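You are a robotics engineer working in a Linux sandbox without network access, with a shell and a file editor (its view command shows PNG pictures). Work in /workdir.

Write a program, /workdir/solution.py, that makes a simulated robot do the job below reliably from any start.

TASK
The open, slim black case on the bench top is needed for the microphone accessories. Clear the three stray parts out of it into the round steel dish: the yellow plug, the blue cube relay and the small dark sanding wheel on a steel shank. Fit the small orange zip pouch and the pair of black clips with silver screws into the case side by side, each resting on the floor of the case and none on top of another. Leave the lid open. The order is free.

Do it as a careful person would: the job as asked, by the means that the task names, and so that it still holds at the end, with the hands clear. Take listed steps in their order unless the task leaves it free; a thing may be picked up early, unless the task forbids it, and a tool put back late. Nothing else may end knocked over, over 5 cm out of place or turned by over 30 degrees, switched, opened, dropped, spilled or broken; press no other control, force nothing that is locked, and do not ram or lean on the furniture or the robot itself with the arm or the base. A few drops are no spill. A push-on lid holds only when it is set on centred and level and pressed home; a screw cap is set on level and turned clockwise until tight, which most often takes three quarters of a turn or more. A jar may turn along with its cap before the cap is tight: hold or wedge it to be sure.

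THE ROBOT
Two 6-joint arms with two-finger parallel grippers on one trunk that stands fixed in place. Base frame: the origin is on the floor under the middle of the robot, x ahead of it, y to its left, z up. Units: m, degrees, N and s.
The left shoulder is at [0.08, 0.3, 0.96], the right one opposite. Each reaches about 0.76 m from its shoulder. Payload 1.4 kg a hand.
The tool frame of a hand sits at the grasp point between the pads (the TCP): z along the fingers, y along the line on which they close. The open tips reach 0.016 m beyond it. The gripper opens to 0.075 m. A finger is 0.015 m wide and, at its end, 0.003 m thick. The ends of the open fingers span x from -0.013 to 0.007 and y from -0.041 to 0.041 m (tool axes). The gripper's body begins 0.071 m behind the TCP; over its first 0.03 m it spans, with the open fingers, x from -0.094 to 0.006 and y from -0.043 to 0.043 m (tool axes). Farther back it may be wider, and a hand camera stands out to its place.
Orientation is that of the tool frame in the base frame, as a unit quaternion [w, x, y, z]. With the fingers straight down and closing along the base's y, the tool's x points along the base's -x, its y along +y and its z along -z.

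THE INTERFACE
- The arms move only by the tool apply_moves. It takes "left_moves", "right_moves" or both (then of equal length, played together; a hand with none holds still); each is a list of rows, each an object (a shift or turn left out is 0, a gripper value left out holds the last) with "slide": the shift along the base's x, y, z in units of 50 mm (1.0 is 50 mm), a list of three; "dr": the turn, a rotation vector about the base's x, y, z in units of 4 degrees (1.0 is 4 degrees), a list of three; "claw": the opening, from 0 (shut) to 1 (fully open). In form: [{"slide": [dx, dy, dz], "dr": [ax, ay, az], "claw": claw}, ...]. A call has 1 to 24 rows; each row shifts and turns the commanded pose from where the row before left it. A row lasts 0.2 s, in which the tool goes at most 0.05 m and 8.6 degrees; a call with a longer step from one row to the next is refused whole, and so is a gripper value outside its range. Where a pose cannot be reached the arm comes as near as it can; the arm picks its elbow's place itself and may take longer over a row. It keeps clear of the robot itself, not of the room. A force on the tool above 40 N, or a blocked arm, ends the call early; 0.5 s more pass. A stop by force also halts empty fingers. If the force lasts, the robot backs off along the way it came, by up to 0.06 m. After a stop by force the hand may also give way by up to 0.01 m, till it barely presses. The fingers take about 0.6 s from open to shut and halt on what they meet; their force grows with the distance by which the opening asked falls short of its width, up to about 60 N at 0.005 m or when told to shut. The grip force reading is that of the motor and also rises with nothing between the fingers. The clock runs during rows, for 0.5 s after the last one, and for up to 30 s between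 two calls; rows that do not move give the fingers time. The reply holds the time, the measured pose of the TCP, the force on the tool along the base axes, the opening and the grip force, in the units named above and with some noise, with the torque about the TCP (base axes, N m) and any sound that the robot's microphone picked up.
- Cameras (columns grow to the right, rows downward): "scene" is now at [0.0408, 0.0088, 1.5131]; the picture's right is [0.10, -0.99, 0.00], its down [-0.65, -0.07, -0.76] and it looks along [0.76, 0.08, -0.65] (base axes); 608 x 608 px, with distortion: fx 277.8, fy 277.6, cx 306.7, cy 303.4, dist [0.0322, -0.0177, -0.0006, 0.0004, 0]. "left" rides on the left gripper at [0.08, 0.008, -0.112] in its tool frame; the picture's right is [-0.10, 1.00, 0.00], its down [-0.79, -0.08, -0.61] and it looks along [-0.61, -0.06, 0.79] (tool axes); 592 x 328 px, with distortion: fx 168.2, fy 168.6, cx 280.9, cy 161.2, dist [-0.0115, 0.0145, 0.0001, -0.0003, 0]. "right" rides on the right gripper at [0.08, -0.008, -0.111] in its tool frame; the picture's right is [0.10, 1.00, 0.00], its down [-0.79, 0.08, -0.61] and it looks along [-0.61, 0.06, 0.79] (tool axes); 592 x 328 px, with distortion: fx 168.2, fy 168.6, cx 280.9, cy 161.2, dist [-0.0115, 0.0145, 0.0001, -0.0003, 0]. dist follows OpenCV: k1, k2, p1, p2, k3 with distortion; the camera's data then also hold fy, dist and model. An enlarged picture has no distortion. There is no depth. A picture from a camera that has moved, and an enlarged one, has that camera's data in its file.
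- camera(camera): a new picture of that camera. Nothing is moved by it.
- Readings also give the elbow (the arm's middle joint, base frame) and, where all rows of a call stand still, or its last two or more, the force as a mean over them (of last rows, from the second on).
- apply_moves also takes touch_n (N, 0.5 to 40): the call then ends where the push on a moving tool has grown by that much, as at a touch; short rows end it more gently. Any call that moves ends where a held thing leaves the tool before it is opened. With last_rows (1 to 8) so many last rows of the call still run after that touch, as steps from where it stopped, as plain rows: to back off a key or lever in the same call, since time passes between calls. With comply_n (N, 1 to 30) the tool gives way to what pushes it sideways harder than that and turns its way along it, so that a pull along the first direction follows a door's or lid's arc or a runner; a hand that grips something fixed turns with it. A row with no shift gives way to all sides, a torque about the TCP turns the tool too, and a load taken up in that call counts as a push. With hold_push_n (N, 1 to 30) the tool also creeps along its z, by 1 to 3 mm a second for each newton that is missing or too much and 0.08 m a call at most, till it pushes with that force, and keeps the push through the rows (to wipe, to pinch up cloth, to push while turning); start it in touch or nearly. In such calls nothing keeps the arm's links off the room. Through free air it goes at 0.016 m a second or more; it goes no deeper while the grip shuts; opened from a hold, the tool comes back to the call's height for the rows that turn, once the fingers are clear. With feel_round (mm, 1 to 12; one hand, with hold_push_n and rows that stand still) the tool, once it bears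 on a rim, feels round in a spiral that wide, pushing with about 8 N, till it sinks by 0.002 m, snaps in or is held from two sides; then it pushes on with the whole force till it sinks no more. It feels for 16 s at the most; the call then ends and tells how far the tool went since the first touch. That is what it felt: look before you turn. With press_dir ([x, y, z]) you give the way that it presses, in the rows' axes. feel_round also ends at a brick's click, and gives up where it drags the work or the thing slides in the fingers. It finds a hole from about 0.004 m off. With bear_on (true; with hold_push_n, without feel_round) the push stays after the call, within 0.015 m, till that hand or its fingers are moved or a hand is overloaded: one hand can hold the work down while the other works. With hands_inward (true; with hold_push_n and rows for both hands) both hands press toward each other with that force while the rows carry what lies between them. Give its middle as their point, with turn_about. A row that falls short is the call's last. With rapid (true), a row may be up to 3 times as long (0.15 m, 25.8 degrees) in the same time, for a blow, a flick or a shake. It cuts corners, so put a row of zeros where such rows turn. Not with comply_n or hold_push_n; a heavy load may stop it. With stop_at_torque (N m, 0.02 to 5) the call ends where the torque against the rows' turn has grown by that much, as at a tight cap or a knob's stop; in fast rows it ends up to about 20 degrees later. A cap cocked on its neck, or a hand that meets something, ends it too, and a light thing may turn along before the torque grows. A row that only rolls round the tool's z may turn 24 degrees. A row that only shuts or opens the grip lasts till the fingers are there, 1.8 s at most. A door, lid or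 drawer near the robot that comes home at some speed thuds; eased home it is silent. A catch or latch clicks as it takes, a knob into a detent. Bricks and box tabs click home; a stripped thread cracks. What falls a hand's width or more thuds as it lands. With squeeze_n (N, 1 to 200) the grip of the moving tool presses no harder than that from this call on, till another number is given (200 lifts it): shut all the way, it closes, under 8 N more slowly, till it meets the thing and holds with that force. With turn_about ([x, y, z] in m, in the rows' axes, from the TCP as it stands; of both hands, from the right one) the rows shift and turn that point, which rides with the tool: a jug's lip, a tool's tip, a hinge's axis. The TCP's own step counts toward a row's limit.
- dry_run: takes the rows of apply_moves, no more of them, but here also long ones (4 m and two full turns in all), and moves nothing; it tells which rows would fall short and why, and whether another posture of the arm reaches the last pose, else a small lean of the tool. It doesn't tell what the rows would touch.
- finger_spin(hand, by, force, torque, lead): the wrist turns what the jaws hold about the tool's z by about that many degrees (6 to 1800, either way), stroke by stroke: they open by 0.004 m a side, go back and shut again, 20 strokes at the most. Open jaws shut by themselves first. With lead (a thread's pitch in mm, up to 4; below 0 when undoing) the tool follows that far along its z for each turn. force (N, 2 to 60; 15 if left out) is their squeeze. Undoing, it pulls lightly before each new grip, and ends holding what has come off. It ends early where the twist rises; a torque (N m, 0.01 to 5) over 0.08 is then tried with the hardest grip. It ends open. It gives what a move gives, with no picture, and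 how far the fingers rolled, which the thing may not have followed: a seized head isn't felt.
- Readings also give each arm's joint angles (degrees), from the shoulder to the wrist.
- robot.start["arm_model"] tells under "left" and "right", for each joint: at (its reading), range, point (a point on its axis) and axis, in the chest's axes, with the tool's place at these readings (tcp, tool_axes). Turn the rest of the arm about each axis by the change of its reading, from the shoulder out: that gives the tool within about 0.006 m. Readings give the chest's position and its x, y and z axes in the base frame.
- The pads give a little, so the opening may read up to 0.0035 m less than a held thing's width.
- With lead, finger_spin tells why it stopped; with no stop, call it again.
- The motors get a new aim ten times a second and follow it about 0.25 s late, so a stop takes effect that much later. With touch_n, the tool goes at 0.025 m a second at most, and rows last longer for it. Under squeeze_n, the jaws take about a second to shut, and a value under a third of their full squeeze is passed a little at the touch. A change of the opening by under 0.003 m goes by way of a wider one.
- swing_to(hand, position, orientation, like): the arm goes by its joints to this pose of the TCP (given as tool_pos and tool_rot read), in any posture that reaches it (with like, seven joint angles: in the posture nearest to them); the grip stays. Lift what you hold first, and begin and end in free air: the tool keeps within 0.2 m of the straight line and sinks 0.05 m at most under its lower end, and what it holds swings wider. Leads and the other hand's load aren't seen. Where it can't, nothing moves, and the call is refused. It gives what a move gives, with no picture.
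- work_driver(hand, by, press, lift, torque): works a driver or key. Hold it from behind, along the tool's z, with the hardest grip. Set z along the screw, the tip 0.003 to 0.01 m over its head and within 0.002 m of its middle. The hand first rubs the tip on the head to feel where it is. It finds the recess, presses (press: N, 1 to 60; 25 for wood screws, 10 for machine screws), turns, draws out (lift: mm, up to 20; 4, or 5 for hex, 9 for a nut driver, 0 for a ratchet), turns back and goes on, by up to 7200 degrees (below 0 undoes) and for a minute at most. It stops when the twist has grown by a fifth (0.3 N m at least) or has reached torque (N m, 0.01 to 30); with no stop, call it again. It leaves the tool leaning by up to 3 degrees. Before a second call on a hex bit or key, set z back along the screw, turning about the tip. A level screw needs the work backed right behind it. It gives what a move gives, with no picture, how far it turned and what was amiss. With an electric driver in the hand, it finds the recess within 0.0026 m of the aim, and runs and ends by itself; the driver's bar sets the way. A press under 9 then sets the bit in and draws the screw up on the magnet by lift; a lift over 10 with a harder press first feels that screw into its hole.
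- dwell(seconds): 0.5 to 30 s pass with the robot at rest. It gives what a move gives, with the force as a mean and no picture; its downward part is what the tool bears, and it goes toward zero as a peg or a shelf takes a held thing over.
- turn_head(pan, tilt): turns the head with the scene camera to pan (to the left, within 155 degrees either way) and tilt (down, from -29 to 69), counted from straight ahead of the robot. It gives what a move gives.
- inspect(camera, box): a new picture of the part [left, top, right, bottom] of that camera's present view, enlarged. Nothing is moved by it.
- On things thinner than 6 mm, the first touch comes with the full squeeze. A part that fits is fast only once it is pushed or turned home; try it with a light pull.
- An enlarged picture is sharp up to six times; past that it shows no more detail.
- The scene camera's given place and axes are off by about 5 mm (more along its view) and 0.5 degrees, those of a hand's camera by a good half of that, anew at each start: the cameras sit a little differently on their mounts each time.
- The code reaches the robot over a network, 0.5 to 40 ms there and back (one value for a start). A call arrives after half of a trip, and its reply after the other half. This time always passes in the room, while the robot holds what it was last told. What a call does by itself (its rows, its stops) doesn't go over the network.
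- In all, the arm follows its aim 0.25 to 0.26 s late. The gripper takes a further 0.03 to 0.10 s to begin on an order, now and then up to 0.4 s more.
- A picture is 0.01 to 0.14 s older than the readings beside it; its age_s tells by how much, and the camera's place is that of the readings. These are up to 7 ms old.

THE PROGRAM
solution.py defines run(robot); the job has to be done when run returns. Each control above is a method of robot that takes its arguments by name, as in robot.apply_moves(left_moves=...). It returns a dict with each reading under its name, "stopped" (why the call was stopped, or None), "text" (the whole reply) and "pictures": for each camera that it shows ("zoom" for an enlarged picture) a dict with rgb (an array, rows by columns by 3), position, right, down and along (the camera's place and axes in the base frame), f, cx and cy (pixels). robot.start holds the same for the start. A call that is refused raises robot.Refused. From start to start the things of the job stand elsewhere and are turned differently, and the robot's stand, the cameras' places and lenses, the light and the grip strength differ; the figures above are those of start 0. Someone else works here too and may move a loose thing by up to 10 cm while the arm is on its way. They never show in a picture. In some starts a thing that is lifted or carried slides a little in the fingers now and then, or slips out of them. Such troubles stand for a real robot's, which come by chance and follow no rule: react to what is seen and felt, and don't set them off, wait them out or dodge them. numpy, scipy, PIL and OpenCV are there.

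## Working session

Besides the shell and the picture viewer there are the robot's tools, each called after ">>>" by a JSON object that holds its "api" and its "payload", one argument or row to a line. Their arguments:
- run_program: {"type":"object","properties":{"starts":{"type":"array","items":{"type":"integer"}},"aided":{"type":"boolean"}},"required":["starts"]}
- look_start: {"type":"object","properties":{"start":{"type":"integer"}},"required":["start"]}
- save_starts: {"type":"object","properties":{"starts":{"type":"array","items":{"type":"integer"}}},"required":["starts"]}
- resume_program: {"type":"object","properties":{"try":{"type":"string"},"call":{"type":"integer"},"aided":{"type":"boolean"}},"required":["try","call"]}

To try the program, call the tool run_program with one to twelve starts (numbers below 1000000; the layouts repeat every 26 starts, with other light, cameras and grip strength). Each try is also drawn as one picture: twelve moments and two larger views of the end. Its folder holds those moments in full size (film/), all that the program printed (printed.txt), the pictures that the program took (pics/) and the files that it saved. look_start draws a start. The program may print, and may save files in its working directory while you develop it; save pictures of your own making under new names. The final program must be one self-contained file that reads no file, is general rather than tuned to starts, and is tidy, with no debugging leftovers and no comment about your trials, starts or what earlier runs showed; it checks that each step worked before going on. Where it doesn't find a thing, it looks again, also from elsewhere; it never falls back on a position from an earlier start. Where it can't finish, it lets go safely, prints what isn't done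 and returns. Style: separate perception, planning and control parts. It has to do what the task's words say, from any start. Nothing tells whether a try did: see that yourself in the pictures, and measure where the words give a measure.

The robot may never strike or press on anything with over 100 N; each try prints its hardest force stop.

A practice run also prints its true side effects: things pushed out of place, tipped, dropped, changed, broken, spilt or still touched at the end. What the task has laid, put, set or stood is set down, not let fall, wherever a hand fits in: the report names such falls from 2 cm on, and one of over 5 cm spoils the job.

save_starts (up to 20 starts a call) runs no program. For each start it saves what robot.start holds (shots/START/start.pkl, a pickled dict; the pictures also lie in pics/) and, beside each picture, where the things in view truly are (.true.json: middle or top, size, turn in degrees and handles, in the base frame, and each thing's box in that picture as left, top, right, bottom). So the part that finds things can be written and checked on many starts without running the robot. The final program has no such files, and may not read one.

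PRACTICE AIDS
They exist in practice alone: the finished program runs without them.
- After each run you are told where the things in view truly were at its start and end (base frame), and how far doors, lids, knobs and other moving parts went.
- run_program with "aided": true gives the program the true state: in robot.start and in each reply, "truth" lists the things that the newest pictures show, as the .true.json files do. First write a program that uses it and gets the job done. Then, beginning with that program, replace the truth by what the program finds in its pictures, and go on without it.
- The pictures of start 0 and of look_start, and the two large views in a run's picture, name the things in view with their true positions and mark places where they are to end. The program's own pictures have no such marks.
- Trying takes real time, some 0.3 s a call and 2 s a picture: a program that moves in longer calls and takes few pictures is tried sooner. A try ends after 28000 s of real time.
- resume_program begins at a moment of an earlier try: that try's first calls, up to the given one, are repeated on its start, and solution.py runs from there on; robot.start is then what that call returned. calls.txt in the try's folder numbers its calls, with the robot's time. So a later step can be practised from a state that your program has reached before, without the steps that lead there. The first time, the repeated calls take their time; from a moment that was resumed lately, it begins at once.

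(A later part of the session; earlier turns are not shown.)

```bash
cd /workdir && cat src/45_scene.py src/50_locate.py src/60_room.py
```

```text
# ======================================================================================
# Perception: what lies where
# ======================================================================================

BENCH_EDGE = 0.45
WORK_X, WORK_Y = (0.44, 0.86), (-0.42, 0.6)
CASE_INSIDE = CASE_SIZE - [2 * CASE_WALL, 2 * CASE_WALL, 0]
OPENINGS = {"case": block((*CASE_INSIDE[:2], 0.015), (0, 0, CASE_SIZE[2] + 0.0075)),
            "dish": rod(2, (DISH_HEIGHT, DISH_HEIGHT + 0.005), DISH_RIM - 0.004, sides=24)}


class Clutter:
    """The parts of the bench that are taken up by things which are no part of the job."""

    CELL = 0.002

    def __init__(self):
        xs, ys = np.arange(0.3, 1.0, self.CELL), np.arange(-0.7, 0.8, self.CELL)
        self.cells = np.dstack(np.broadcast_arrays(xs[:, None], ys, 0.0))
        self.free = self.cells[..., 0] < BENCH_EDGE + 0.03
        self.seen = self.free.copy()
        self.distances = np.ones(self.free.shape)

    def learn(self, view, things):
        """Takes in a view of the head. What has once shown as bare bench stays free."""
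        shown = view.sample(~grown(view.cover_of(*things), 8), self.cells) > 0.5
        bare = grown(grown(view.sample(view.materials["bench"], self.cells) > 0.3, 5), -5)
        for thing in things:
            outline = carry(thing.pose, thing.kind.corners)[:, :2] - self.cells[0, 0, :2]
            under = cv2.fillConvexPoly(np.zeros(shown.shape, np.uint8), cv2.convexHull(
                (outline[:, ::-1] / self.CELL).astype(np.int32)), 1)
            self.free |= grown(under, 4)
            self.seen |= grown(under, 20 if thing.kind.goal else 8)
        self.free |= shown & bare
        self.seen |= shown
        taken = grown(grown((shown | (self.distances < 0)) & ~self.free, -3), 3)
        self.distances = self.CELL * (cv2.distanceTransform(np.uint8(~taken), cv2.DIST_L2, 5) - 1)

    def cell_of(self, points):
        cells = ((points[..., :2] - self.cells[0, 0, :2]) / self.CELL).round().astype(int)
        return tuple(np.moveaxis(np.clip(cells, 0, np.array(self.free.shape) - 1), -1, 0))

    def distance(self, points):
        return self.distances[self.cell_of(points)]

    def known(self, points):
        return self.seen[self.cell_of(points)]


def spots_on(support, vessel, spacing):
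    """A grid of places on the bench, or on the floor of the vessel that is this support."""
    if support == "bench":
        return lattice(WORK_X, WORK_Y, spacing)
    x, y = OPENINGS[support].max(axis=0)[:2] - 0.008
    spots = lattice((-x, x), (-y, y), spacing, LEVEL[support])
    return carry(vessel.pose, spots[length(spots[:, :2]) < x] if support == "dish" else spots)


def apart(thing, other):
    """How far a corner of one thing lies, at the most, from the nearest corner of the other."""
    mine, theirs = (carry(t.pose, t.kind.corners) for t in (thing, other))
    return length(mine[:, None] - theirs).min(axis=1).max()


@dataclass
class Layout:
    """Things on the bench, among them the case and the dish."""
    things: list = field(default_factory=list)
    clutter: Clutter = field(default_factory=Clutter)

    def vessel(self, support):
        return next((thing for thing in self.things if thing.kind.name == support), None)

    def parts(self, support=None):
        """The small things: all of them, or those on one support."""
        return [t for t in self.things if t.kind.goal and support in (None, t.support)]

    def missing(self):
        return [kind for kind, count in WANTED.items()
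                for _ in range(count - sum(thing.kind.name == kind.name for thing in self.things))]


class Scene(Layout):
    """The layout as the cameras have shown it."""

    FOUND = 0.25     # the score from which a fit counts anywhere
    EXPECTED = 0.12  # and where the thing was expected

    def finder(self, view, support, target):
        """A finder to which all is hidden that the other known things explain or conceal."""
        hidden = view.hidden | grown(view.cover_of(*[t for t in self.parts() if t is not target]), 3)
        home = self.vessel(support)
        for vessel in map(self.vessel, VESSELS):
            if vessel not in (None, home, target) and (
                    not home or length(vessel.position - view.eye) < length(home.position - view.eye)):
                hidden |= view.cover_of(vessel)
        if home:
            hidden |= ~view.cover(carry(home.pose, OPENINGS[support]))
        if support == "case" and local(home.pose @ home.kind.lid, view.eye)[2] > 0:
            hidden |= view.cover(carry(home.pose, home.kind.solids[1].corners))
        return Finder(view, support, hidden)

    def recheck(self, view, thing, spread=0.002):
        """The thing as it fits near its known place, or None if the view hardly shows that."""
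        finder = self.finder(view, thing.support, thing)
        return finder.refine(thing, spread) if finder.in_sight(thing) > 0.5 else None

    def search(self, view, kind, known=None):
        """The best fit of a kind of thing on any support."""
        fits = [Thing(kind, make_pose())]
        spacing = 0.008 if kind.name == "case" else 0.003
        for support in ["bench"] + [name for name in VESSELS if kind.goal and self.vessel(name)]:
            finder = self.finder(view, support, known)
            fit = finder.find(kind, spots_on(support, self.vessel(support), spacing), spacing)
            if fit.score > 0 and finder.in_sight(fit) > 0.55:
                fits.append(finder.fit_lid(fit) if kind.name == "case" else fit)
        return max(fits, key=lambda fit: fit.score)

    def move(self, thing, fit):
        """Notes the new place of a thing; what lies in it is expected to have gone along."""
        for part in self.parts():
            if self.vessel(part.support) is thing:
                part.pose, part.score = fit.pose @ inverse(thing.pose) @ part.pose, 0.0
        thing.kind, thing.pose, thing.support, thing.score = fit.kind, fit.pose, fit.support, fit.score

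    def doubt_what_differs(self, view):
        for thing in self.things:
            fit = self.recheck(view, thing) if thing.score else None
            if fit and (fit.score < 0.7 * thing.score or apart(thing, fit) > 0.0015):
                thing.score = 0.0

    def clear_up(self, view, least=FOUND):
        """Looks for the things that are in doubt and for those that are missing."""
        for thing in self.things:
            if not thing.score:
                near, far = self.recheck(view, thing, 0.004), self.search(view, thing.kind, thing)
                if near and thing is self.vessel("case"):
                    near = self.finder(view, "bench", thing).fit_lid(near)
                note("   clear", thing.kind.name, near and round(near.score, 2), round(far.score, 2), far.support, (far.position - thing.position)[:2] * 1e3)  #dev
                if apart(far, thing) < 0.02 and (not near or far.score > near.score):
                    near = far
                if near and near.score > max(self.EXPECTED, 0.65 * far.score):
                    self.move(thing, near)
                elif far.score > (least if near else 1.5 * least):
                    self.move(thing, far)
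        for kind in self.missing():
            fit = self.search(view, kind)
            if fit.score > least:
                self.things.append(fit)

    def find_again(self, views, thing):
        """Whether views from the working arm show the thing in its place; None if none can tell.
        If they show it elsewhere, it is noted there."""
        fits = [fit for fit in (self.recheck(view, thing) for view in views) if fit]
        if not fits:
            return None
        if any(fit.score > 0.7 * self.EXPECTED and apart(fit, thing) < 0.009 for fit in fits):
            return True
        far = max((self.search(view, thing.kind, thing) for view in views), key=lambda fit: fit.score)
        note("   again", thing.kind.name, [(round(f.score, 2), round(apart(f, thing) * 1e3)) for f in fits], round(far.score, 2), round(apart(far, thing) * 1e3))  #dev
        if far.score > 1.3 * self.FOUND and apart(far, thing) > 0.015:
            self.move(thing, far)
        return False


# ======================================================================================
# Perception: where a hand truly is
# ======================================================================================

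def grain(light, mask):
    """The fine pattern of a surface, without its shading."""
    pattern = masked_blur(light, mask, 0.7) - masked_blur(light, mask, 5.0)
    return (np.clip(pattern, -0.15, 0.15) * mask).astype(np.float32)


def peak_offset(before, at, after):
    return 0.5 * (before - after) / (before - 2 * at + after - 1e-9)


class BenchPattern:
    """The mottled bench top as the head sees it. It ties the hand cameras to the head's."""

    PATCH = 14

    def __init__(self, view, hidden):
        self.view = view
        self.bare = view.bare_bench & ~hidden
        self.light = masked_blur(view.colour[2], self.bare, 1.0)

    def matches(self, view, pose, reach):
        """Points of the bench and the pixels, within reach of the expected, that show them."""
        points = view.on_level(view.all_rays, pose=pose)
        steep = pose[2, 3] > 0.22 * length(points - pose[:3, 3])
        known = steep & (self.view.sample(self.bare, points) > 0.9)
        expected = grain(self.view.sample(self.light, points), known)
        seen = np.pad(grain(view.colour[2], view.bare_bench), reach)
        half, found = self.PATCH, []
        for y, x in itertools.product(*(range(half, size - half, 10) for size in view.size)):
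            patch = np.s_[y - half:y + half + 1, x - half:x + half + 1]
            if not known[y, x] or known[patch].mean() < 0.7:
                continue
            around = seen[y - half:y + half + 1 + 2 * reach, x - half:x + half + 1 + 2 * reach]
            likeness = cv2.matchTemplate(around, expected[patch], cv2.TM_CCORR_NORMED)
            _, best, _, (i, j) = cv2.minMaxLoc(likeness)
            if best > 0.55 and 0 < min(i, j) and max(i, j) < 2 * reach:
                found.append([*points[y, x], x + i - reach + peak_offset(*likeness[j, i - 1:i + 2]),
                              y + j - reach + peak_offset(*likeness[j - 1:j + 2, i])])
        return np.hsplit(np.reshape(found, (-1, 5)), [3])

    def locate(self, view, tool, mount, reach):
        """The true pose of the tool that took this view and its covariance, or None."""
        step = np.zeros(6)
        for reach, tolerances in ((reach, (8, 3, 1.5)), (7, (1.5, 0.7)), (3, (0.5,))):
            points, pixels = self.matches(view, nudged(tool, step) @ mount, reach)
            if len(points) < 15:
                return None

            def misfit(x):
                off = view.project(points, nudged(tool, x) @ mount) - pixels
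                return np.concatenate([off.ravel(), x[:3] / 0.05, x[3:] / 0.3])

            for tolerance in tolerances:
                fit = least_squares(misfit, step, loss="cauchy", f_scale=tolerance,
                                    x_scale=[0.01] * 3 + [0.05] * 3, ftol=1e-4)
                step = fit.x
        agree = length(fit.fun[:-6].reshape(-1, 2)) < 1.0
        if agree.sum() < 15 or agree.mean() < 0.6:
            return None
        return nudged(tool, step), np.linalg.inv(fit.jac.T @ fit.jac)


def find_fingers(views, opening):
    """By what step a hand's camera sits off its given pose, judged by the fingertips in
    enlarged views whose poses are given in the tool's frame."""
    view, tips, pixels = views[0], [], []
    for side in (-1, 1):
        points, facing = trace(view, (FINGER_OUTLINE + [0, opening / 2, 0]) * [1, side, 1], 60)
        outline = view.project(points)

        def score(shifts, sigma):
            return sum(v.edge_fit(outline + shifts[:, None], facing, sigma).mean(1) for v in views)

        shifts = combinations(range(-50, 51, 2), range(-50, 51, 2))
        shift, _ = climb(lambda s: score(s, 1.4), shifts[score(shifts, 1.4).argmax()], (0.25, 0.25))
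        tips.append(points.mean(axis=0))
        pixels.append(view.project(tips[-1]) + shift)

    def misfit(step):
        off = view.project(np.array(tips), nudged(view.pose, step)) - pixels
        return np.concatenate([off.ravel() / 0.5, step[:3] / 0.003, step[3:] / 0.005])

    return least_squares(misfit, np.zeros(6), x_scale=0.003).x


class ArmErrors:
    """Learns from camera fixes how the true pose of a tool differs from the pose read."""

    MIDDLE = np.array([0.55, 0.1, 0.0])
    SHIFT, TILT = 0.009, 0.6                                  # of the whole arm, about MIDDLE
    JOINT_OFFSETS = np.array([0.4, 0.3, 0.5, 2.3, 2.0, 2.3])  # expected sizes, in degrees
    JOINT_SAG = np.array([0.0, 1.2, 1.0, 4.0, 13.0, 0.0])     # degrees a metre of lever
    NEARBY = np.array([20.0, 20.0, 30.0, 30.0, 40.0, 60.0])   # postures that err alike

    def __init__(self, side):
        self.side, self.postures, self.effects, self.errors, self.doubts = side, [], [], [], []

    def causes(self, read):
        """The posture, and the step of the tool that each cause of error would give in it."""
        joints = arm_joints(self.side, read)
        _, points, axes = arm_chain(self.side, joints)
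        tcp = read[:3, 3]

        def turning(about, through):
            return np.radians(np.hstack([np.cross(about, tcp - through), about]))

        def shifting(by):
            return np.hstack([by, np.zeros_like(by)])

        levers = np.cross(axes, (tcp + points[-1]) / 2 - points)[:, 2]
        return joints, np.vstack([
            shifting(self.SHIFT * np.eye(3)), self.TILT * turning(np.eye(3), self.MIDDLE),
            shifting(0.01 * (tcp - self.MIDDLE)[None]), shifting(0.002 * read[:3, :3].T),
            0.25 * turning(read[:3, :3].T, points[-1]),
            self.JOINT_OFFSETS[:, None] * turning(axes, points),
            (self.JOINT_SAG * levers)[:, None] * turning(axes, points)]).T

    def kinship(self, joints, effect):
        """The covariance of the error in one posture with the errors of all fixes."""
        near = np.exp(-0.5 * length((np.array(self.postures) - joints) / self.NEARBY) ** 2)
        unexplained = np.diag([0.0012] * 3 + [0.004] * 3) ** 2
        return effect @ np.vstack(self.effects).T + np.kron(near, unexplained)

    def learn(self, read, true, doubt):
        joints, effect = self.causes(read)
        self.postures.append(joints)
        self.effects.append(effect)
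        self.errors.append(step_between(read, true))
        self.doubts.append(2 * doubt + np.diag([0.0005] * 3 + [0.002] * 3) ** 2)
        gram = np.vstack([self.kinship(*fix) for fix in zip(self.postures, self.effects)])
        self.weights = np.linalg.solve(gram + block_diag(*self.doubts), np.ravel(self.errors))

    def stand(self):
        """The pose that takes the arm as it is read to where it truly stands."""
        if not self.errors:
            return make_pose()
        causes = np.vstack(self.effects).T @ self.weights
        middle = make_pose(self.MIDDLE)
        step = np.concatenate([self.SHIFT * causes[:3], np.radians(self.TILT * causes[3:6])])
        return nudged(middle, step) @ inverse(middle)

    def error(self, read):
        return self.kinship(*self.causes(read)) @ self.weights if self.errors else np.zeros(6)

    def truth(self, read):
        return nudged(read, self.error(read))

    def reading(self, true):
        read = true
        for _ in range(3):
            read = nudged(true, -self.error(read))
        return read


# ======================================================================================
# Planning: free room and ways through it
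# ======================================================================================

FLOOR_GIVE = 0.008  # to fingers and loads, which may touch them, floors count as this much lower


def slab_distance(aside, above):
    """Distance from a body, given how far points lie beside it and above its top."""
    return np.hypot(np.maximum(aside, 0), np.maximum(above, 0)) + np.minimum(np.maximum(aside, above), 0)


def body_distance(thing, points, give=FLOOR_GIVE):
    points = local(thing.pose, points)
    x, y, z = points[..., 0], points[..., 1], points[..., 2]
    if thing.kind.name == "case":
        half = CASE_SIZE / 2 - CASE_CORNER
        outside = slab_distance(np.abs(x) - half[0], np.abs(y) - half[1]) - CASE_CORNER
        pieces = [slab_distance(np.maximum(outside, -outside - CASE_WALL), z - CASE_SIZE[2]),
                  slab_distance(outside, z - CASE_FLOOR + give),
                  box_distance(local(thing.kind.lid, points), (0, 0, 0), LID_SIZE / 2)]
    elif thing.kind is DISH:
        out = np.hypot(x, y)
        wall = np.interp(z, (DISH_FLOOR, DISH_HEIGHT), (DISH_FOOT, DISH_RIM - 0.005))
        pieces = [slab_distance(np.maximum(out - DISH_RIM, wall - out), z - DISH_HEIGHT),
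                  slab_distance(out - DISH_RIM, z - DISH_FLOOR + give)]
    else:
        pieces = [box_distance(points, centre, half - edge) - edge
                  for centre, half, edge in thing.kind.boxes]
    return np.min(pieces, axis=0)


class Room(Layout):
    """A layout, as it is or as it will be, that a hand has to keep clear of."""

    AMPLE = 0.04  # greater distances are not told apart

    def without(self, *things):
        return replace(self, things=[t for t in self.things if t not in things])

    def adding(self, *things):
        return replace(self, things=self.things + list(things))

    def with_case_at(self, pose):
        shift = pose @ inverse(self.vessel("case").pose)
        return replace(self, things=[
            replace(t, pose=shift @ t.pose) if "case" in (t.kind.name, t.support) else t
            for t in self.things])

    def in_sight(self, eye, points):
        """Which of the points no wall and no lid hides from the eye."""
        rays = (eye - points) / np.maximum(eye[2] - points[:, 2:], 0.01)
        heights = np.concatenate([np.arange(0.004, 0.04, 0.004), np.arange(0.04, 0.17, 0.015)])
        along = np.minimum(heights, eye[2] - points[:, 2:])[..., None] * rays[:, None]
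        return np.all([body_distance(vessel, points[:, None] + along).min(axis=1) > 0.001
                       for vessel in map(self.vessel, VESSELS) if vessel]
                      + [points[:, 2] < eye[2]], axis=0)

    def distance(self, points, give=FLOOR_GIVE):
        give = np.broadcast_to(give, points.shape[:-1])
        distance = np.minimum(slab_distance(BENCH_EDGE - 0.02 - points[..., 0], points[..., 2] + give),
                              self.clutter.distance(points))
        for thing in self.things:
            near = length(points - thing.position) < length(thing.kind.corners).max() + 0.07
            distance[near] = np.minimum(distance[near], body_distance(thing, points[near], give[near]))
        return np.minimum(distance, self.AMPLE + LINK_RADIUS)

    def sideways_distance(self, points):
        return np.minimum(self.distance(points, give=1.0), self.AMPLE)


@dataclass
class Mover:
    """An arm as the planner sees it: where it stands, how open it is and what it holds."""
    side: str
    stand: np.ndarray
    opening: float = FULL_OPENING
    load: np.ndarray = field(default_factory=lambda: np.zeros((0, 3)))

    def joints(self, poses):
        return arm_joints(self.side, inverse(self.stand) @ poses)

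    def poses(self, joints):
        return self.stand @ arm_chain(self.side, joints)[0]

    def slack(self, poses):
        """Degrees left to the nearest joint limit; below zero where a pose is out of reach."""
        joints = self.joints(poses)
        return np.minimum(joints - JOINT_LOW, JOINT_HIGH - joints).min(axis=-1)

    def clearance(self, room, poses, stride=1):
        """The room around the arm at each pose; with a stride, a quicker bound from above."""
        centres, radii = (values[::-stride] for values in hand_balls(self.opening))
        links = link_balls(self.side, self.joints(poses))[..., ::stride, :]
        points = np.concatenate([carry(poses, np.vstack([centres, self.load])),
                                 carry(self.stand, links)], axis=-2)
        radii = np.concatenate([radii, np.zeros(len(self.load)), [LINK_RADIUS] * links.shape[-2]])
        distance = room.distance(points, np.where(radii < 0.002, FLOOR_GIVE, 0.0))
        return np.minimum((distance - radii).min(axis=-1), room.AMPLE)

    def leg(self, start, end):
        """Poses on a straight line, turned as the joints would turn the tool between its ends."""
        first, last = self.joints(start), self.joints(end)
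        count = int(max(length(end[:3, 3] - start[:3, 3]) / 0.01, np.abs(last - first).max() / 3)) + 2
        return make_pose(np.linspace(start[:3, 3], end[:3, 3], count),
                         self.poses(np.linspace(first, last, count))[:, :3, :3])

    def drawn_back(self, pose, up, back):
        """The pose raised and drawn toward the shoulder, at least as far as the reach needs."""
        inward = (FEET[self.side] - pose[:3, 3]) * [1, 1, 0]
        poses = shifted(pose, up * UP + np.outer(back + np.arange(0, 0.2, 0.005),
                                                 inward / length(inward)))
        return poses[np.argmax(self.slack(poses) > min(self.slack(pose), 2.0) - 1)]

    def detours(self, start, end):
        """Lists of poses that lead from start to end, the short and low ones first."""
        def effort(stops):
            points = np.array(stops)[:, :3, 3]
            return length(np.diff(points, axis=0)).sum() + 3 * bool(len(self.load)) * points[:, 2].max()

        yield [start, end]
        detours, rng = [], np.random.default_rng(0)
        for up, back in combinations((0, 0.02, 0.05, 0.09, 0.14, 0.18), (0, 0.04, 0.1, 0.2))[1:]:
            first, last = self.drawn_back(start, up, back), self.drawn_back(end, up, back)
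            detours += [[start, first, end], [start, last, end], [start, first, last, end]]
        joints = np.linspace(self.joints(start), self.joints(end), 300)
        joints = np.clip(rng.normal(joints, [15, 15, 20, 15, 15, 25]), JOINT_LOW, JOINT_HIGH)
        detours += [[start, via, end] for via in self.poses(joints) if 0.05 < via[2, 3] < 0.3]
        yield from sorted(detours, key=effort)

    def way(self, room, start, end):
        """Poses on a clear way from start to end, or None. A load stays over the bench."""
        ends = self.clearance(room, np.array([start, end]))
        nearest = min(start[0, 3], end[0, 3], BENCH_EDGE + 0.04) - 0.005 if len(self.load) else 0.25
        for stops in self.detours(start, end):
            way = np.concatenate([self.leg(a, b) for a, b in itertools.pairwise(stops)])
            needed = np.minimum(0.012 + 0.06 * (way[:, 2, 3] - 0.08).clip(0, 0.15), np.min(
                [end_room - 0.002 + 0.2 * length(way[:, :3, 3] - pose[:3, 3])
                 for end_room, pose in zip(ends, (start, end))], axis=0))
            if (way[:, 0, 3].min() > nearest
                    and self.slack(way).min() > min(self.slack(start), 0.0) - 3
                    and (self.clearance(room, way) > needed).all()):
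                return way
        return None
```

```bash
cd /workdir && cat src/70_plan.py src/75_steps.py
```

```text
# ======================================================================================
# Planning: taking a thing and laying it down elsewhere
# ======================================================================================

LEAST_CLEARANCE = 0.0015
CARRY_HEIGHT = DISH_HEIGHT + 0.013
LETTING_GO = 0.012  # by this much the fingers open to let a thing go


def short_of(value, wanted, unit):
    """A cost that grows as a value falls short."""
    return (np.maximum(wanted - value, 0.0) / unit) ** 2


def tightness(clearance):
    return np.where(clearance < LEAST_CLEARANCE, np.inf, short_of(clearance, 0.008, 0.004))


def hand_rotation(yaw, bank, pitch):
    """Fingers that close across `yaw`, along a line that is `bank` off level."""
    return turn("z", yaw) @ turn("x", bank) @ turn("y", pitch) @ FINGERS_DOWN


def lowest(rotations, points):
    return (rotations[..., 2, :] @ points.T).min(axis=-1)


@dataclass
class Stop:
    """Where the fingers shut or open, with the poses above it for the empty and the full hand."""
    pose: np.ndarray
    opening: float
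    cost: float
    above_empty: np.ndarray = None
    above_full: np.ndarray = None


@dataclass
class Grip:
    stop: Stop
    hold: Hold
    pitch: float
    in_hand: np.ndarray  # the thing's pose in the tool's frame once the fingers have squared it


@dataclass
class Places:
    """Poses in which a thing may be laid on a support, and what each would cost."""
    support: str
    poses: np.ndarray
    costs: np.ndarray


@dataclass
class Transfer:
    side: str
    thing: Thing
    grip: Grip
    release: Stop
    laid: Thing

    @property
    def cost(self):
        return self.grip.stop.cost + self.release.cost

    @property
    def load(self):
        return carry(self.grip.in_hand, self.thing.kind.skin)


def cost_of(transfer):
    return transfer.cost if transfer else np.inf


def cheapest(transfers):
    best = min(transfers, key=cost_of, default=None)
    return best if np.isfinite(cost_of(best)) else None


def rate_poses(mover, room, poses, costs, count):
    """The costs with those of reach and room added; only the best so many are looked into."""
    slack = mover.slack(poses)
    rated = costs = np.where(slack < 0, np.inf, costs + short_of(slack, 10.0, 10.0))
    for share, stride in ((6, 11), (1, 1)):
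        best = np.argsort(rated)[:min(share * count, np.isfinite(rated).sum())]
        rated = np.full(len(costs), np.inf)
        rated[best] = costs[best] + tightness(mover.clearance(room, poses[best], stride))
    return rated


def way_up(mover, room, stop, rise):
    """The pose so far above a stop with the freest way to it; the stop gets that way's cost."""
    closing, along = stop.pose[:3, 1], stop.pose[:3, 2]
    tops = [shifted(stop.pose, way * rise / way[2])
            for way in (UP - closing * closing[2], UP - along, -along)]
    tops.append(mover.drawn_back(stop.pose, rise, 0.0))
    lines = np.linspace(stop.pose, np.array(tops), 10)
    clearance = replace(mover, opening=stop.opening).clearance(room, lines)
    costs = tightness(clearance).mean(axis=0) + tightness(clearance[-1] - 0.003)
    costs[mover.slack(lines[-1]) < -2] = np.inf
    stop.cost += costs.min()
    return tops[costs.argmin()]


def add_empty_way(mover, room, stop, thing):
    top = max(carry(thing.pose, thing.kind.corners)[:, 2].max() + 0.013, CARRY_HEIGHT)
    stop.above_empty = way_up(mover, room, stop, min(top - LEVEL[thing.support], 0.06))


def add_full_way(mover, room, stop, thing, grip):
    loaded = replace(mover, load=carry(grip.in_hand, thing.kind.skin))
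    stop.above_full = way_up(loaded, room, stop, CARRY_HEIGHT - LEVEL[thing.support])


def grips_by(thing, hold, opening, rate=lambda poses, costs: costs):
    """The best grip by this hold for each side from which, and each slant at which, it is taken."""
    across = thing.pose[:3, :3] @ hold.across
    if abs(across[2]) > 0.3:
        return
    square = np.degrees(np.arctan2(across[1], across[0])) - 90
    groups = (1, -1), range(-60, 61, 5)
    side, pitch, skew, bank, aside = combinations(
        *groups, (-15, 0, 15), range(-30, 31, 5), (-1, 0, 1) if hold.play else (0,)).T
    yaw, slope = square + 90 * (1 - side), side * np.degrees(np.arcsin(across[2]))
    rotations = hand_rotation(yaw + skew, slope + bank, pitch)
    points = carry(thing.pose, np.array([hold.point])) + np.outer(aside * hold.play,
                                                                  turn("z", square)[:, 0])
    tip, up_the_pad = np.array([0.001, 0.0, TIP]), np.array([-0.35, 0.0, -1.0])
    tip_height = (LEVEL[thing.support] + hold.floor + 0.002
                  - lowest(rotations, finger_points(hold.width) - tip))
    depth = np.minimum((points[:, 2] - tip_height) / (rotations[:, 2] @ up_the_pad), 0.02)
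    pads = tip + np.outer(depth, up_the_pad)
    poses = make_pose(points - (rotations @ pads[..., None])[..., 0], rotations)
    costs = (hold.cost + (bank / 10 / hold.leeway) ** 2 + (skew / 11 / min(hold.leeway, 1)) ** 2
             + (pitch / 50) ** 2 + 0.5 * aside**2 + short_of(depth, 0.006, 0.003))
    costs = rate(poses, np.where(depth < 0.002, np.inf, costs))
    by_group = costs.reshape(len(groups[0]) * len(groups[1]), -1)
    for k in by_group.argmin(axis=1) + np.arange(0, by_group.size, by_group.shape[1]):
        if np.isfinite(costs[k]):
            squared = hand_rotation(yaw[k], slope[k], pitch[k])
            in_hand = inverse(make_pose(points[k] - squared @ pads[k], squared)) @ thing.pose
            yield Grip(Stop(poses[k], opening, costs[k]), hold, pitch[k], in_hand)


def find_grips(mover, room, thing):
    best = {}
    for hold, spare in itertools.product(thing.kind.holds, (0.011, 0.018)):
        rate = partial(rate_poses, replace(mover, opening=hold.width + spare), room, count=1000)
        for grip in grips_by(thing, hold, hold.width + spare, rate):
            key = hold, grip.pitch, (grip.in_hand[:3, :3] @ hold.across)[1] > 0
            if key not in best or grip.stop.cost < best[key].stop.cost:
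                best[key] = grip
    for grip in best.values():
        add_empty_way(mover, room, grip.stop, thing)
        if thing.kind.goal:
            add_full_way(mover, room.without(thing), grip.stop, thing, grip)
    return [grip for grip in best.values() if np.isfinite(grip.stop.cost)]


def ease_of_reach(movers, room, points, rng):
    """For each point, the share of ways to hold a hand in which it gets there."""
    rotations = hand_rotation(rng.uniform(-150, 150, 60), 0.0, rng.uniform(-10, 55, 60))
    poses = make_pose(points[:, None], rotations).reshape(-1, 4, 4)
    costs = [rate_poses(replace(mover, opening=0.0), room, poses, np.zeros(len(poses)), 3000)
             for mover in movers]
    return np.isfinite(costs).reshape(len(movers), len(points), -1).mean(axis=(0, 2))


def find_places(movers, room, thing, support, rng):
    """Poses in which the thing could lie in a vessel, with costs for being cramped, for
    lying askew in the case and for using up room that is easy to reach."""
    vessel = room.vessel(support)
    spots, yaws = spots_on(support, vessel, 0.003), rng.uniform(0, 360, 6000)
    rotations = turn("z", yaws + heading(vessel.pose) - heading(thing.pose)) @ thing.pose[:3, :3]
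    poses = make_pose(rng.choice(spots, len(yaws)) + UP * thing.kind.depth(rotations[0]), rotations)
    clearance = room.sideways_distance(carry(poses, thing.kind.skin)).min(axis=1)
    clearance -= 0.002 if support == "dish" else 0.008
    costs = short_of(clearance, 0.007, 0.006) + (support == "case") * np.sin(np.radians(2 * yaws)) ** 2
    poses, costs = poses[clearance > 0][:1200], costs[clearance > 0][:1200]
    probes = spots_on(support, vessel, 0.012) + UP * 0.02
    ease = np.sqrt(ease_of_reach(movers, room.without(*room.parts()), probes, rng)) + 0.01
    free = room.sideways_distance(probes - UP * 0.01).clip(0.001, None)
    beside = body_distance(Thing(thing.kind, make_pose()), carry(inverse(poses), probes - UP * 0.01))
    left = np.clip(beside, 0.0, free) ** 2 @ ease / (free**2 @ ease)
    return Places(support, poses, costs + 5 * (left.max(initial=0) - left))


def releases_for(mover, room, thing, grip, places, rng):
    """The best ways in which a hand with this grip could let go at one of the places."""
    count, leeway = 6000, grip.hold.leeway
    chosen = rng.integers(len(places.poses), size=count)
    bank, tilt = rng.normal(0, 13 * leeway, count), rng.normal(0, 7, count)
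    level = (places.poses @ inverse(grip.in_hand))[chosen]
    yaw = np.degrees(np.arctan2(level[:, 1, 1], level[:, 0, 1])) - 90
    rotations = hand_rotation(yaw, bank, grip.pitch + tilt)
    mover = replace(mover, opening=grip.hold.width + LETTING_GO)
    under = np.vstack([carry(grip.in_hand, thing.kind.corners), finger_points(grip.hold.width)])
    middle = grip.in_hand[:3, 3]
    drop = -lowest(rotations, under - middle) - thing.kind.depth(thing.pose[:3, :3])
    poses = make_pose(places.poses[chosen, :3, 3] + np.outer(drop, UP) - rotations @ middle, rotations)
    costs = places.costs[chosen] + (bank / 18 / leeway) ** 2 + (tilt / 12) ** 2 + (drop / 0.007) ** 2
    costs = rate_poses(mover, room, poses, np.where(drop > 0.012, np.inf, costs), 120)
    return [Transfer(mover.side, thing, grip, Stop(poses[k], mover.opening, costs[k]),
                     Thing(thing.kind, places.poses[chosen[k]], places.support, 0.0, thing.moves + 1))
            for k in np.argsort(costs)[:3] if np.isfinite(costs[k])]


def plan_transfer(mover, room, thing, grips, places, rng):
    """The best way to take the thing by one of the grips to one of the places, or None."""
    if not len(places.poses):
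        return None
    room = room.without(thing)
    transfers = sorted((transfer for grip in grips for transfer
                        in releases_for(mover, room, thing, grip, places, rng)), key=cost_of)[:40]
    for transfer in transfers:
        add_empty_way(mover, room.adding(transfer.laid), transfer.release, transfer.laid)
        add_full_way(mover, room, transfer.release, transfer.laid, transfer.grip)
    transfers = [t for t in sorted(transfers, key=cost_of)[:6] if np.isfinite(t.cost)]
    for count, transfer in enumerate(transfers, 1):
        loaded = replace(mover, opening=transfer.grip.hold.width, load=transfer.load)
        way = loaded.way(room, transfer.grip.stop.above_full, transfer.release.above_full)
        climbed = np.inf if way is None else way[:, 2, 3].max() - way[[0, -1], 2, 3].max()
        transfer.release.cost += climbed / 0.02
        if climbed < 0.005:
            return cheapest(transfers[:count])
    return cheapest(transfers)


def onward_costs(mover, room, thing, poses, goals, rng):
    """For each pose of the thing, about what it would cost to take it from there to a goal."""
    if not len(poses) or not len(goals.poses):
        return np.full(len(poses), np.inf)
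    transfers = [transfer for hold in thing.kind.holds
                 for grip in grips_by(thing, hold, hold.width + 0.018)
                 for transfer in releases_for(mover, room, thing, grip, goals, rng)[:1]]
    costs = [rate_poses(replace(mover, opening=transfer.grip.stop.opening), room,
                        poses @ inverse(transfer.grip.in_hand), np.full(len(poses), transfer.cost), 150)
             for transfer in transfers]
    return np.min(costs + [np.full(len(poses), np.inf)], axis=0)


def plan_slide(mover, room, pose):
    """The best way to slide the case, with what lies in it, to this pose, or None."""
    rooms = room, room.with_case_at(pose)
    case, slid = (each.vessel("case") for each in rooms)
    course = slid.position - case.position
    slides = []
    for grip in find_grips(mover, rooms[0], case) + [
            replace(grip, stop=replace(grip.stop, pose=case.pose @ inverse(pose) @ grip.stop.pose))
            for grip in find_grips(mover, rooms[1], slid)]:
        lever = np.cross(course / length(course), grip.stop.pose[:3, 3] - case.position)[2]
        stops = []
        for each, there in zip(rooms, (case, slid)):
            stop = Stop(there.pose @ inverse(case.pose) @ grip.stop.pose, grip.stop.opening, 0.0)
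            stop.cost = rate_poses(replace(mover, opening=stop.opening), each, stop.pose[None],
                                   np.array([grip.stop.cost / 2 + (lever / 0.04) ** 2]), 1)[0]
            add_empty_way(mover, each, stop, there)
            stops.append(stop)
        slides.append(Transfer(mover.side, case, replace(grip, stop=stops[0]), stops[1],
                               Thing(case.kind, pose)))
    return cheapest(slides)


def plan_look(mover, room, mount, targets, rng):
    """Poses from which the hand's camera shows many of the target points, the best first,
    each with the points that it shows."""
    joints = rng.uniform(JOINT_LOW + 4, JOINT_HIGH - 4, (60000, 6))
    poses = mover.poses(joints)
    poses = poses[(poses[:, 0, 3] > 0.4) & (np.abs(poses[:, 2, 3] - 0.2) < 0.1)
                  & (poses[:, 2, 2] < -0.4)
                  & (length(poses[:, :3, 3] - targets.mean(axis=0)) < 0.4)][:1500]
    poses = poses[mover.clearance(room, poses) > 0.03]
    points = carry(inverse(poses @ mount), targets)
    x, y = np.moveaxis(points[..., :2] / np.maximum(points[..., 2:], 1e-3), -1, 0)
    shown = (np.abs(x) < 1.3) & (y > -0.8) & (y < np.where(np.abs(x) > 0.75, 0.6, -0.2))
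    eyes = (poses @ mount)[:, :3, 3]
    rays = eyes[:, None] - targets
    worth = rays[..., 2] / length(rays) * ramp(length(rays), 0.6, 0.25)
    likely = np.argsort(-(shown * worth).sum(axis=1))[:200]
    for k in likely:
        shown[k] &= room.in_sight(eyes[k], targets)
    best = likely[np.argsort(-(shown * worth)[likely].sum(axis=1))[:5]]
    return [(poses[k], shown[k]) for k in best if shown[k].any()]


# ======================================================================================
# Planning: what to do next
# ======================================================================================

def lies_well(room, thing):
    """Whether the thing is where it has to end; in the case it must rest on nothing but the floor."""
    if thing.support != thing.kind.goal:
        return False
    earlier = replace(room, things=room.things[:room.things.index(thing)]).adding(room.vessel("case"))
    return thing.support == "dish" or earlier.sideways_distance(
        carry(thing.pose, thing.kind.skin)).min() > -0.002


def path_of_case(room, pose):
    case = room.vessel("case")
    return [replace(case, pose=each) for each in line_between(case.pose, pose, 0.02)]


def gap_to(path, thing):
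    points = carry(thing.pose, thing.kind.corners) * [1, 1, 0]
    return min(body_distance(case, points + UP * height, 0.0).min()
               for case in path for height in (0.01, 0.04))


class Planner:
    """Chooses the next transfer. It may go by way of the bench, to change the grip or the hand,
    and the case is drawn nearer for a while if the hands cannot work in it where it stands."""

    EASY = 7.0      # a transfer up to this cost is taken without a search for a better one
    AWKWARD = 9.0   # a grip beyond this cost is a reason to draw the case nearer
    DETOUR = 3.0    # the cost of laying a thing on the bench in between

    def __init__(self, movers, room, rng):
        self.movers, self.room, self.rng = movers, room, rng

    def next_transfer(self, home):
        """`home` is where the case stood before it was slid, or None."""
        undone = [thing for thing in self.room.parts() if not lies_well(self.room, thing)]
        if not undone:
            return self.slide_home(home)
        if max(self.stray_costs(self.room), default=0.0) > self.AWKWARD:
            transfer = self.draw_case_nearer()
            if transfer:
                return transfer
        for kinds in ((RELAY, WHEEL, PLUG), (POUCH,), (CLIP,)):
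            things = [thing for kind in kinds for thing in undone if thing.kind is kind]
            transfer = self.best_transfer(things)
            if transfer:
                return transfer
        return self.make_room(undone) or self.slide_home(home)

    def transfer_to(self, room, thing, places):
        return cheapest(plan_transfer(mover, room, thing, find_grips(mover, room, thing), places,
                                      self.rng) for mover in self.movers)

    def goal_places(self, room, thing):
        return find_places(self.movers, room.without(thing), thing, thing.kind.goal, self.rng)

    def best_transfer(self, things):
        transfers = []
        for thing in things:
            transfers.append(self.transfer_to(self.room, thing, self.goal_places(self.room, thing)))
            if cost_of(transfers[-1]) < self.EASY * (1 + 1.5 * thing.moves):
                return transfers[-1]
        for thing in things:
            transfers.append(self.by_the_bench(thing, self.room))
            if cost_of(transfers[-1]) < self.EASY + self.DETOUR:
                break
        return cheapest(transfers)

    def bench_places(self, room, thing):
        """Roomy places near the front of the bench."""
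        yaws = self.rng.uniform(0, 360, 8000)
        spots = self.rng.uniform([BENCH_EDGE + 0.025, -0.3, 0], [BENCH_EDGE + 0.13, 0.5, 0], (8000, 3))
        poses = make_pose(spots + UP * thing.kind.depth(thing.pose[:3, :3]),
                          turn("z", yaws) @ thing.pose[:3, :3])
        skins = carry(poses, thing.kind.skin)
        to_edge = skins[..., 0].min(axis=1) - BENCH_EDGE - (0.02 if thing.kind is WHEEL else 0.0)
        clearance = np.minimum(room.without(thing).sideways_distance(skins).min(axis=1), to_edge)
        carried = sum(length(spots - each.position) for each in (thing, room.vessel(thing.kind.goal)))
        costs = short_of(clearance, 0.03, 0.015) + 3 * (carried - carried.min())
        roomy = np.flatnonzero(clearance > 0.015)[:1500]
        return Places("bench", poses[roomy], costs[roomy])

    def by_the_bench(self, thing, later, keep_free=()):
        """A transfer to a place on the bench from which, in the later room, it gets to its goal."""
        goals = self.goal_places(later, thing)
        places = self.bench_places(self.room.adding(*keep_free), thing)
        costs = places.costs + self.DETOUR * (1 + 2 * thing.moves) + np.min(
            [onward_costs(mover, later.without(thing), thing, places.poses, goals, self.rng)
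             for mover in self.movers], axis=0)
        good = costs < costs.min(initial=np.inf) + 6
        return self.transfer_to(self.room, thing, Places("bench", places.poses[good], costs[good]))

    def make_room(self, undone):
        """Takes a thing out of the case again if the others cannot be laid beside it."""
        if not any(thing.kind.goal == "case" for thing in undone):
            return None
        return cheapest(self.by_the_bench(thing, self.room) for thing in self.room.parts("case"))

    def another_release(self, transfer):
        """A new end for a transfer whose thing is in the hand; at worst it is put back."""
        mover = next(mover for mover in self.movers if mover.side == transfer.side)
        thing = transfer.thing
        options = [self.bench_places(self.room, thing)]
        if transfer.laid.support != "bench":
            options.insert(0, self.goal_places(self.room, thing))
        for places in options:
            other = plan_transfer(mover, self.room, thing, [transfer.grip], places, self.rng)
            if other:
                return other
        return replace(transfer, release=transfer.grip.stop, laid=replace(thing, score=0.0))

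    def stray_costs(self, room):
        """For each stray part in the case, the cost of its best grip if it lay there alone."""
        bare = room.without(*room.parts())
        return [min((grip.stop.cost for mover in self.movers
                     for grip in find_grips(mover, bare.adding(thing), thing)), default=30.0)
                for thing in room.parts("case") if thing.kind.goal != "case"]

    def case_poses(self, pose, shifts, gap):
        """Of these shifts of a pose, those to which the case can slide, with what is in its way."""
        room = self.room
        for shift in shifts:
            path = path_of_case(room, shifted(pose, shift))
            skins = np.array([carry(case.pose, case.kind.skin) for case in path])
            gaps = np.array([room.clutter.distance(skins).min(axis=1),
                             [gap_to([case], room.vessel("dish")) for case in path]])
            if (gaps.T > np.minimum(gaps[:, 0] - 0.004, gap)).all() and room.clutter.known(skins).all():
                yield path[-1].pose, [t for t in room.parts("bench") if gap_to(path[1:], t) < 0.015]

    def step_toward(self, pose, in_the_way):
        """The slide of the case to this pose, or else a transfer of a thing that lies in its
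        way or that would be hard to get at afterwards."""
        room = self.room.without(*in_the_way)
        slide = cheapest(plan_slide(mover, room, pose) for mover in self.movers)
        if not slide:
            return None
        later = room.without(*room.parts("case")).with_case_at(pose)
        for thing in sorted(self.room.parts("bench"), key=lambda thing: -thing.kind.radius):
            if thing in in_the_way or not thing.moves and 2 * self.EASY < cost_of(
                    self.transfer_to(later, thing, self.goal_places(later, thing))):
                clearing = self.by_the_bench(thing, later, path_of_case(room, pose))
                if clearing or thing in in_the_way:
                    return clearing
        return slide

    def draw_case_nearer(self):
        def hardship(room):
            return sum(cost + 10 * (cost > self.AWKWARD - 2) for cost in self.stray_costs(room))

        case = self.room.vessel("case")
        most = carry(case.pose, CASE.solids[0].corners)[:, 0].min() - BENCH_EDGE - 0.018
        if most < 0.015:
            return None
        shifts = combinations(-most * np.array([0.35, 0.7, 1.0]), (0, 0.035, -0.035, 0.07, -0.07), [0])
        options = [(hardship(self.room.with_case_at(pose)) + self.DETOUR * len(in_the_way)
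                    + np.abs(pose[:2, 3] - case.position[:2]) @ [10, 30], pose, in_the_way)
                   for pose, in_the_way in self.case_poses(case.pose, shifts, 0.012)]
        now = hardship(self.room)
        note("   nearer", round(now, 1), [(round(o[0], 1), (o[1][:2, 3] * 1e3).round(), len(o[2])) for o in sorted(options, key=lambda o: o[0])[:3]])  #dev
        steps = (self.step_toward(pose, in_the_way) for cost, pose, in_the_way
                 in sorted(options, key=lambda option: option[0])[:4] if cost < now)
        return next(filter(None, steps), None)

    def slide_home(self, home):
        if home is None or length(step_between(self.room.vessel("case").pose, home)
                                  * [1, 1, 0, 0, 0, 0.1]) < 0.03:
            return None
        shifts = combinations((-0.005, -0.02), (0, 0.015, -0.015), [0])
        steps = (self.step_toward(*option) for option in self.case_poses(home, shifts, -0.003))
        return next(filter(None, steps), None)
```

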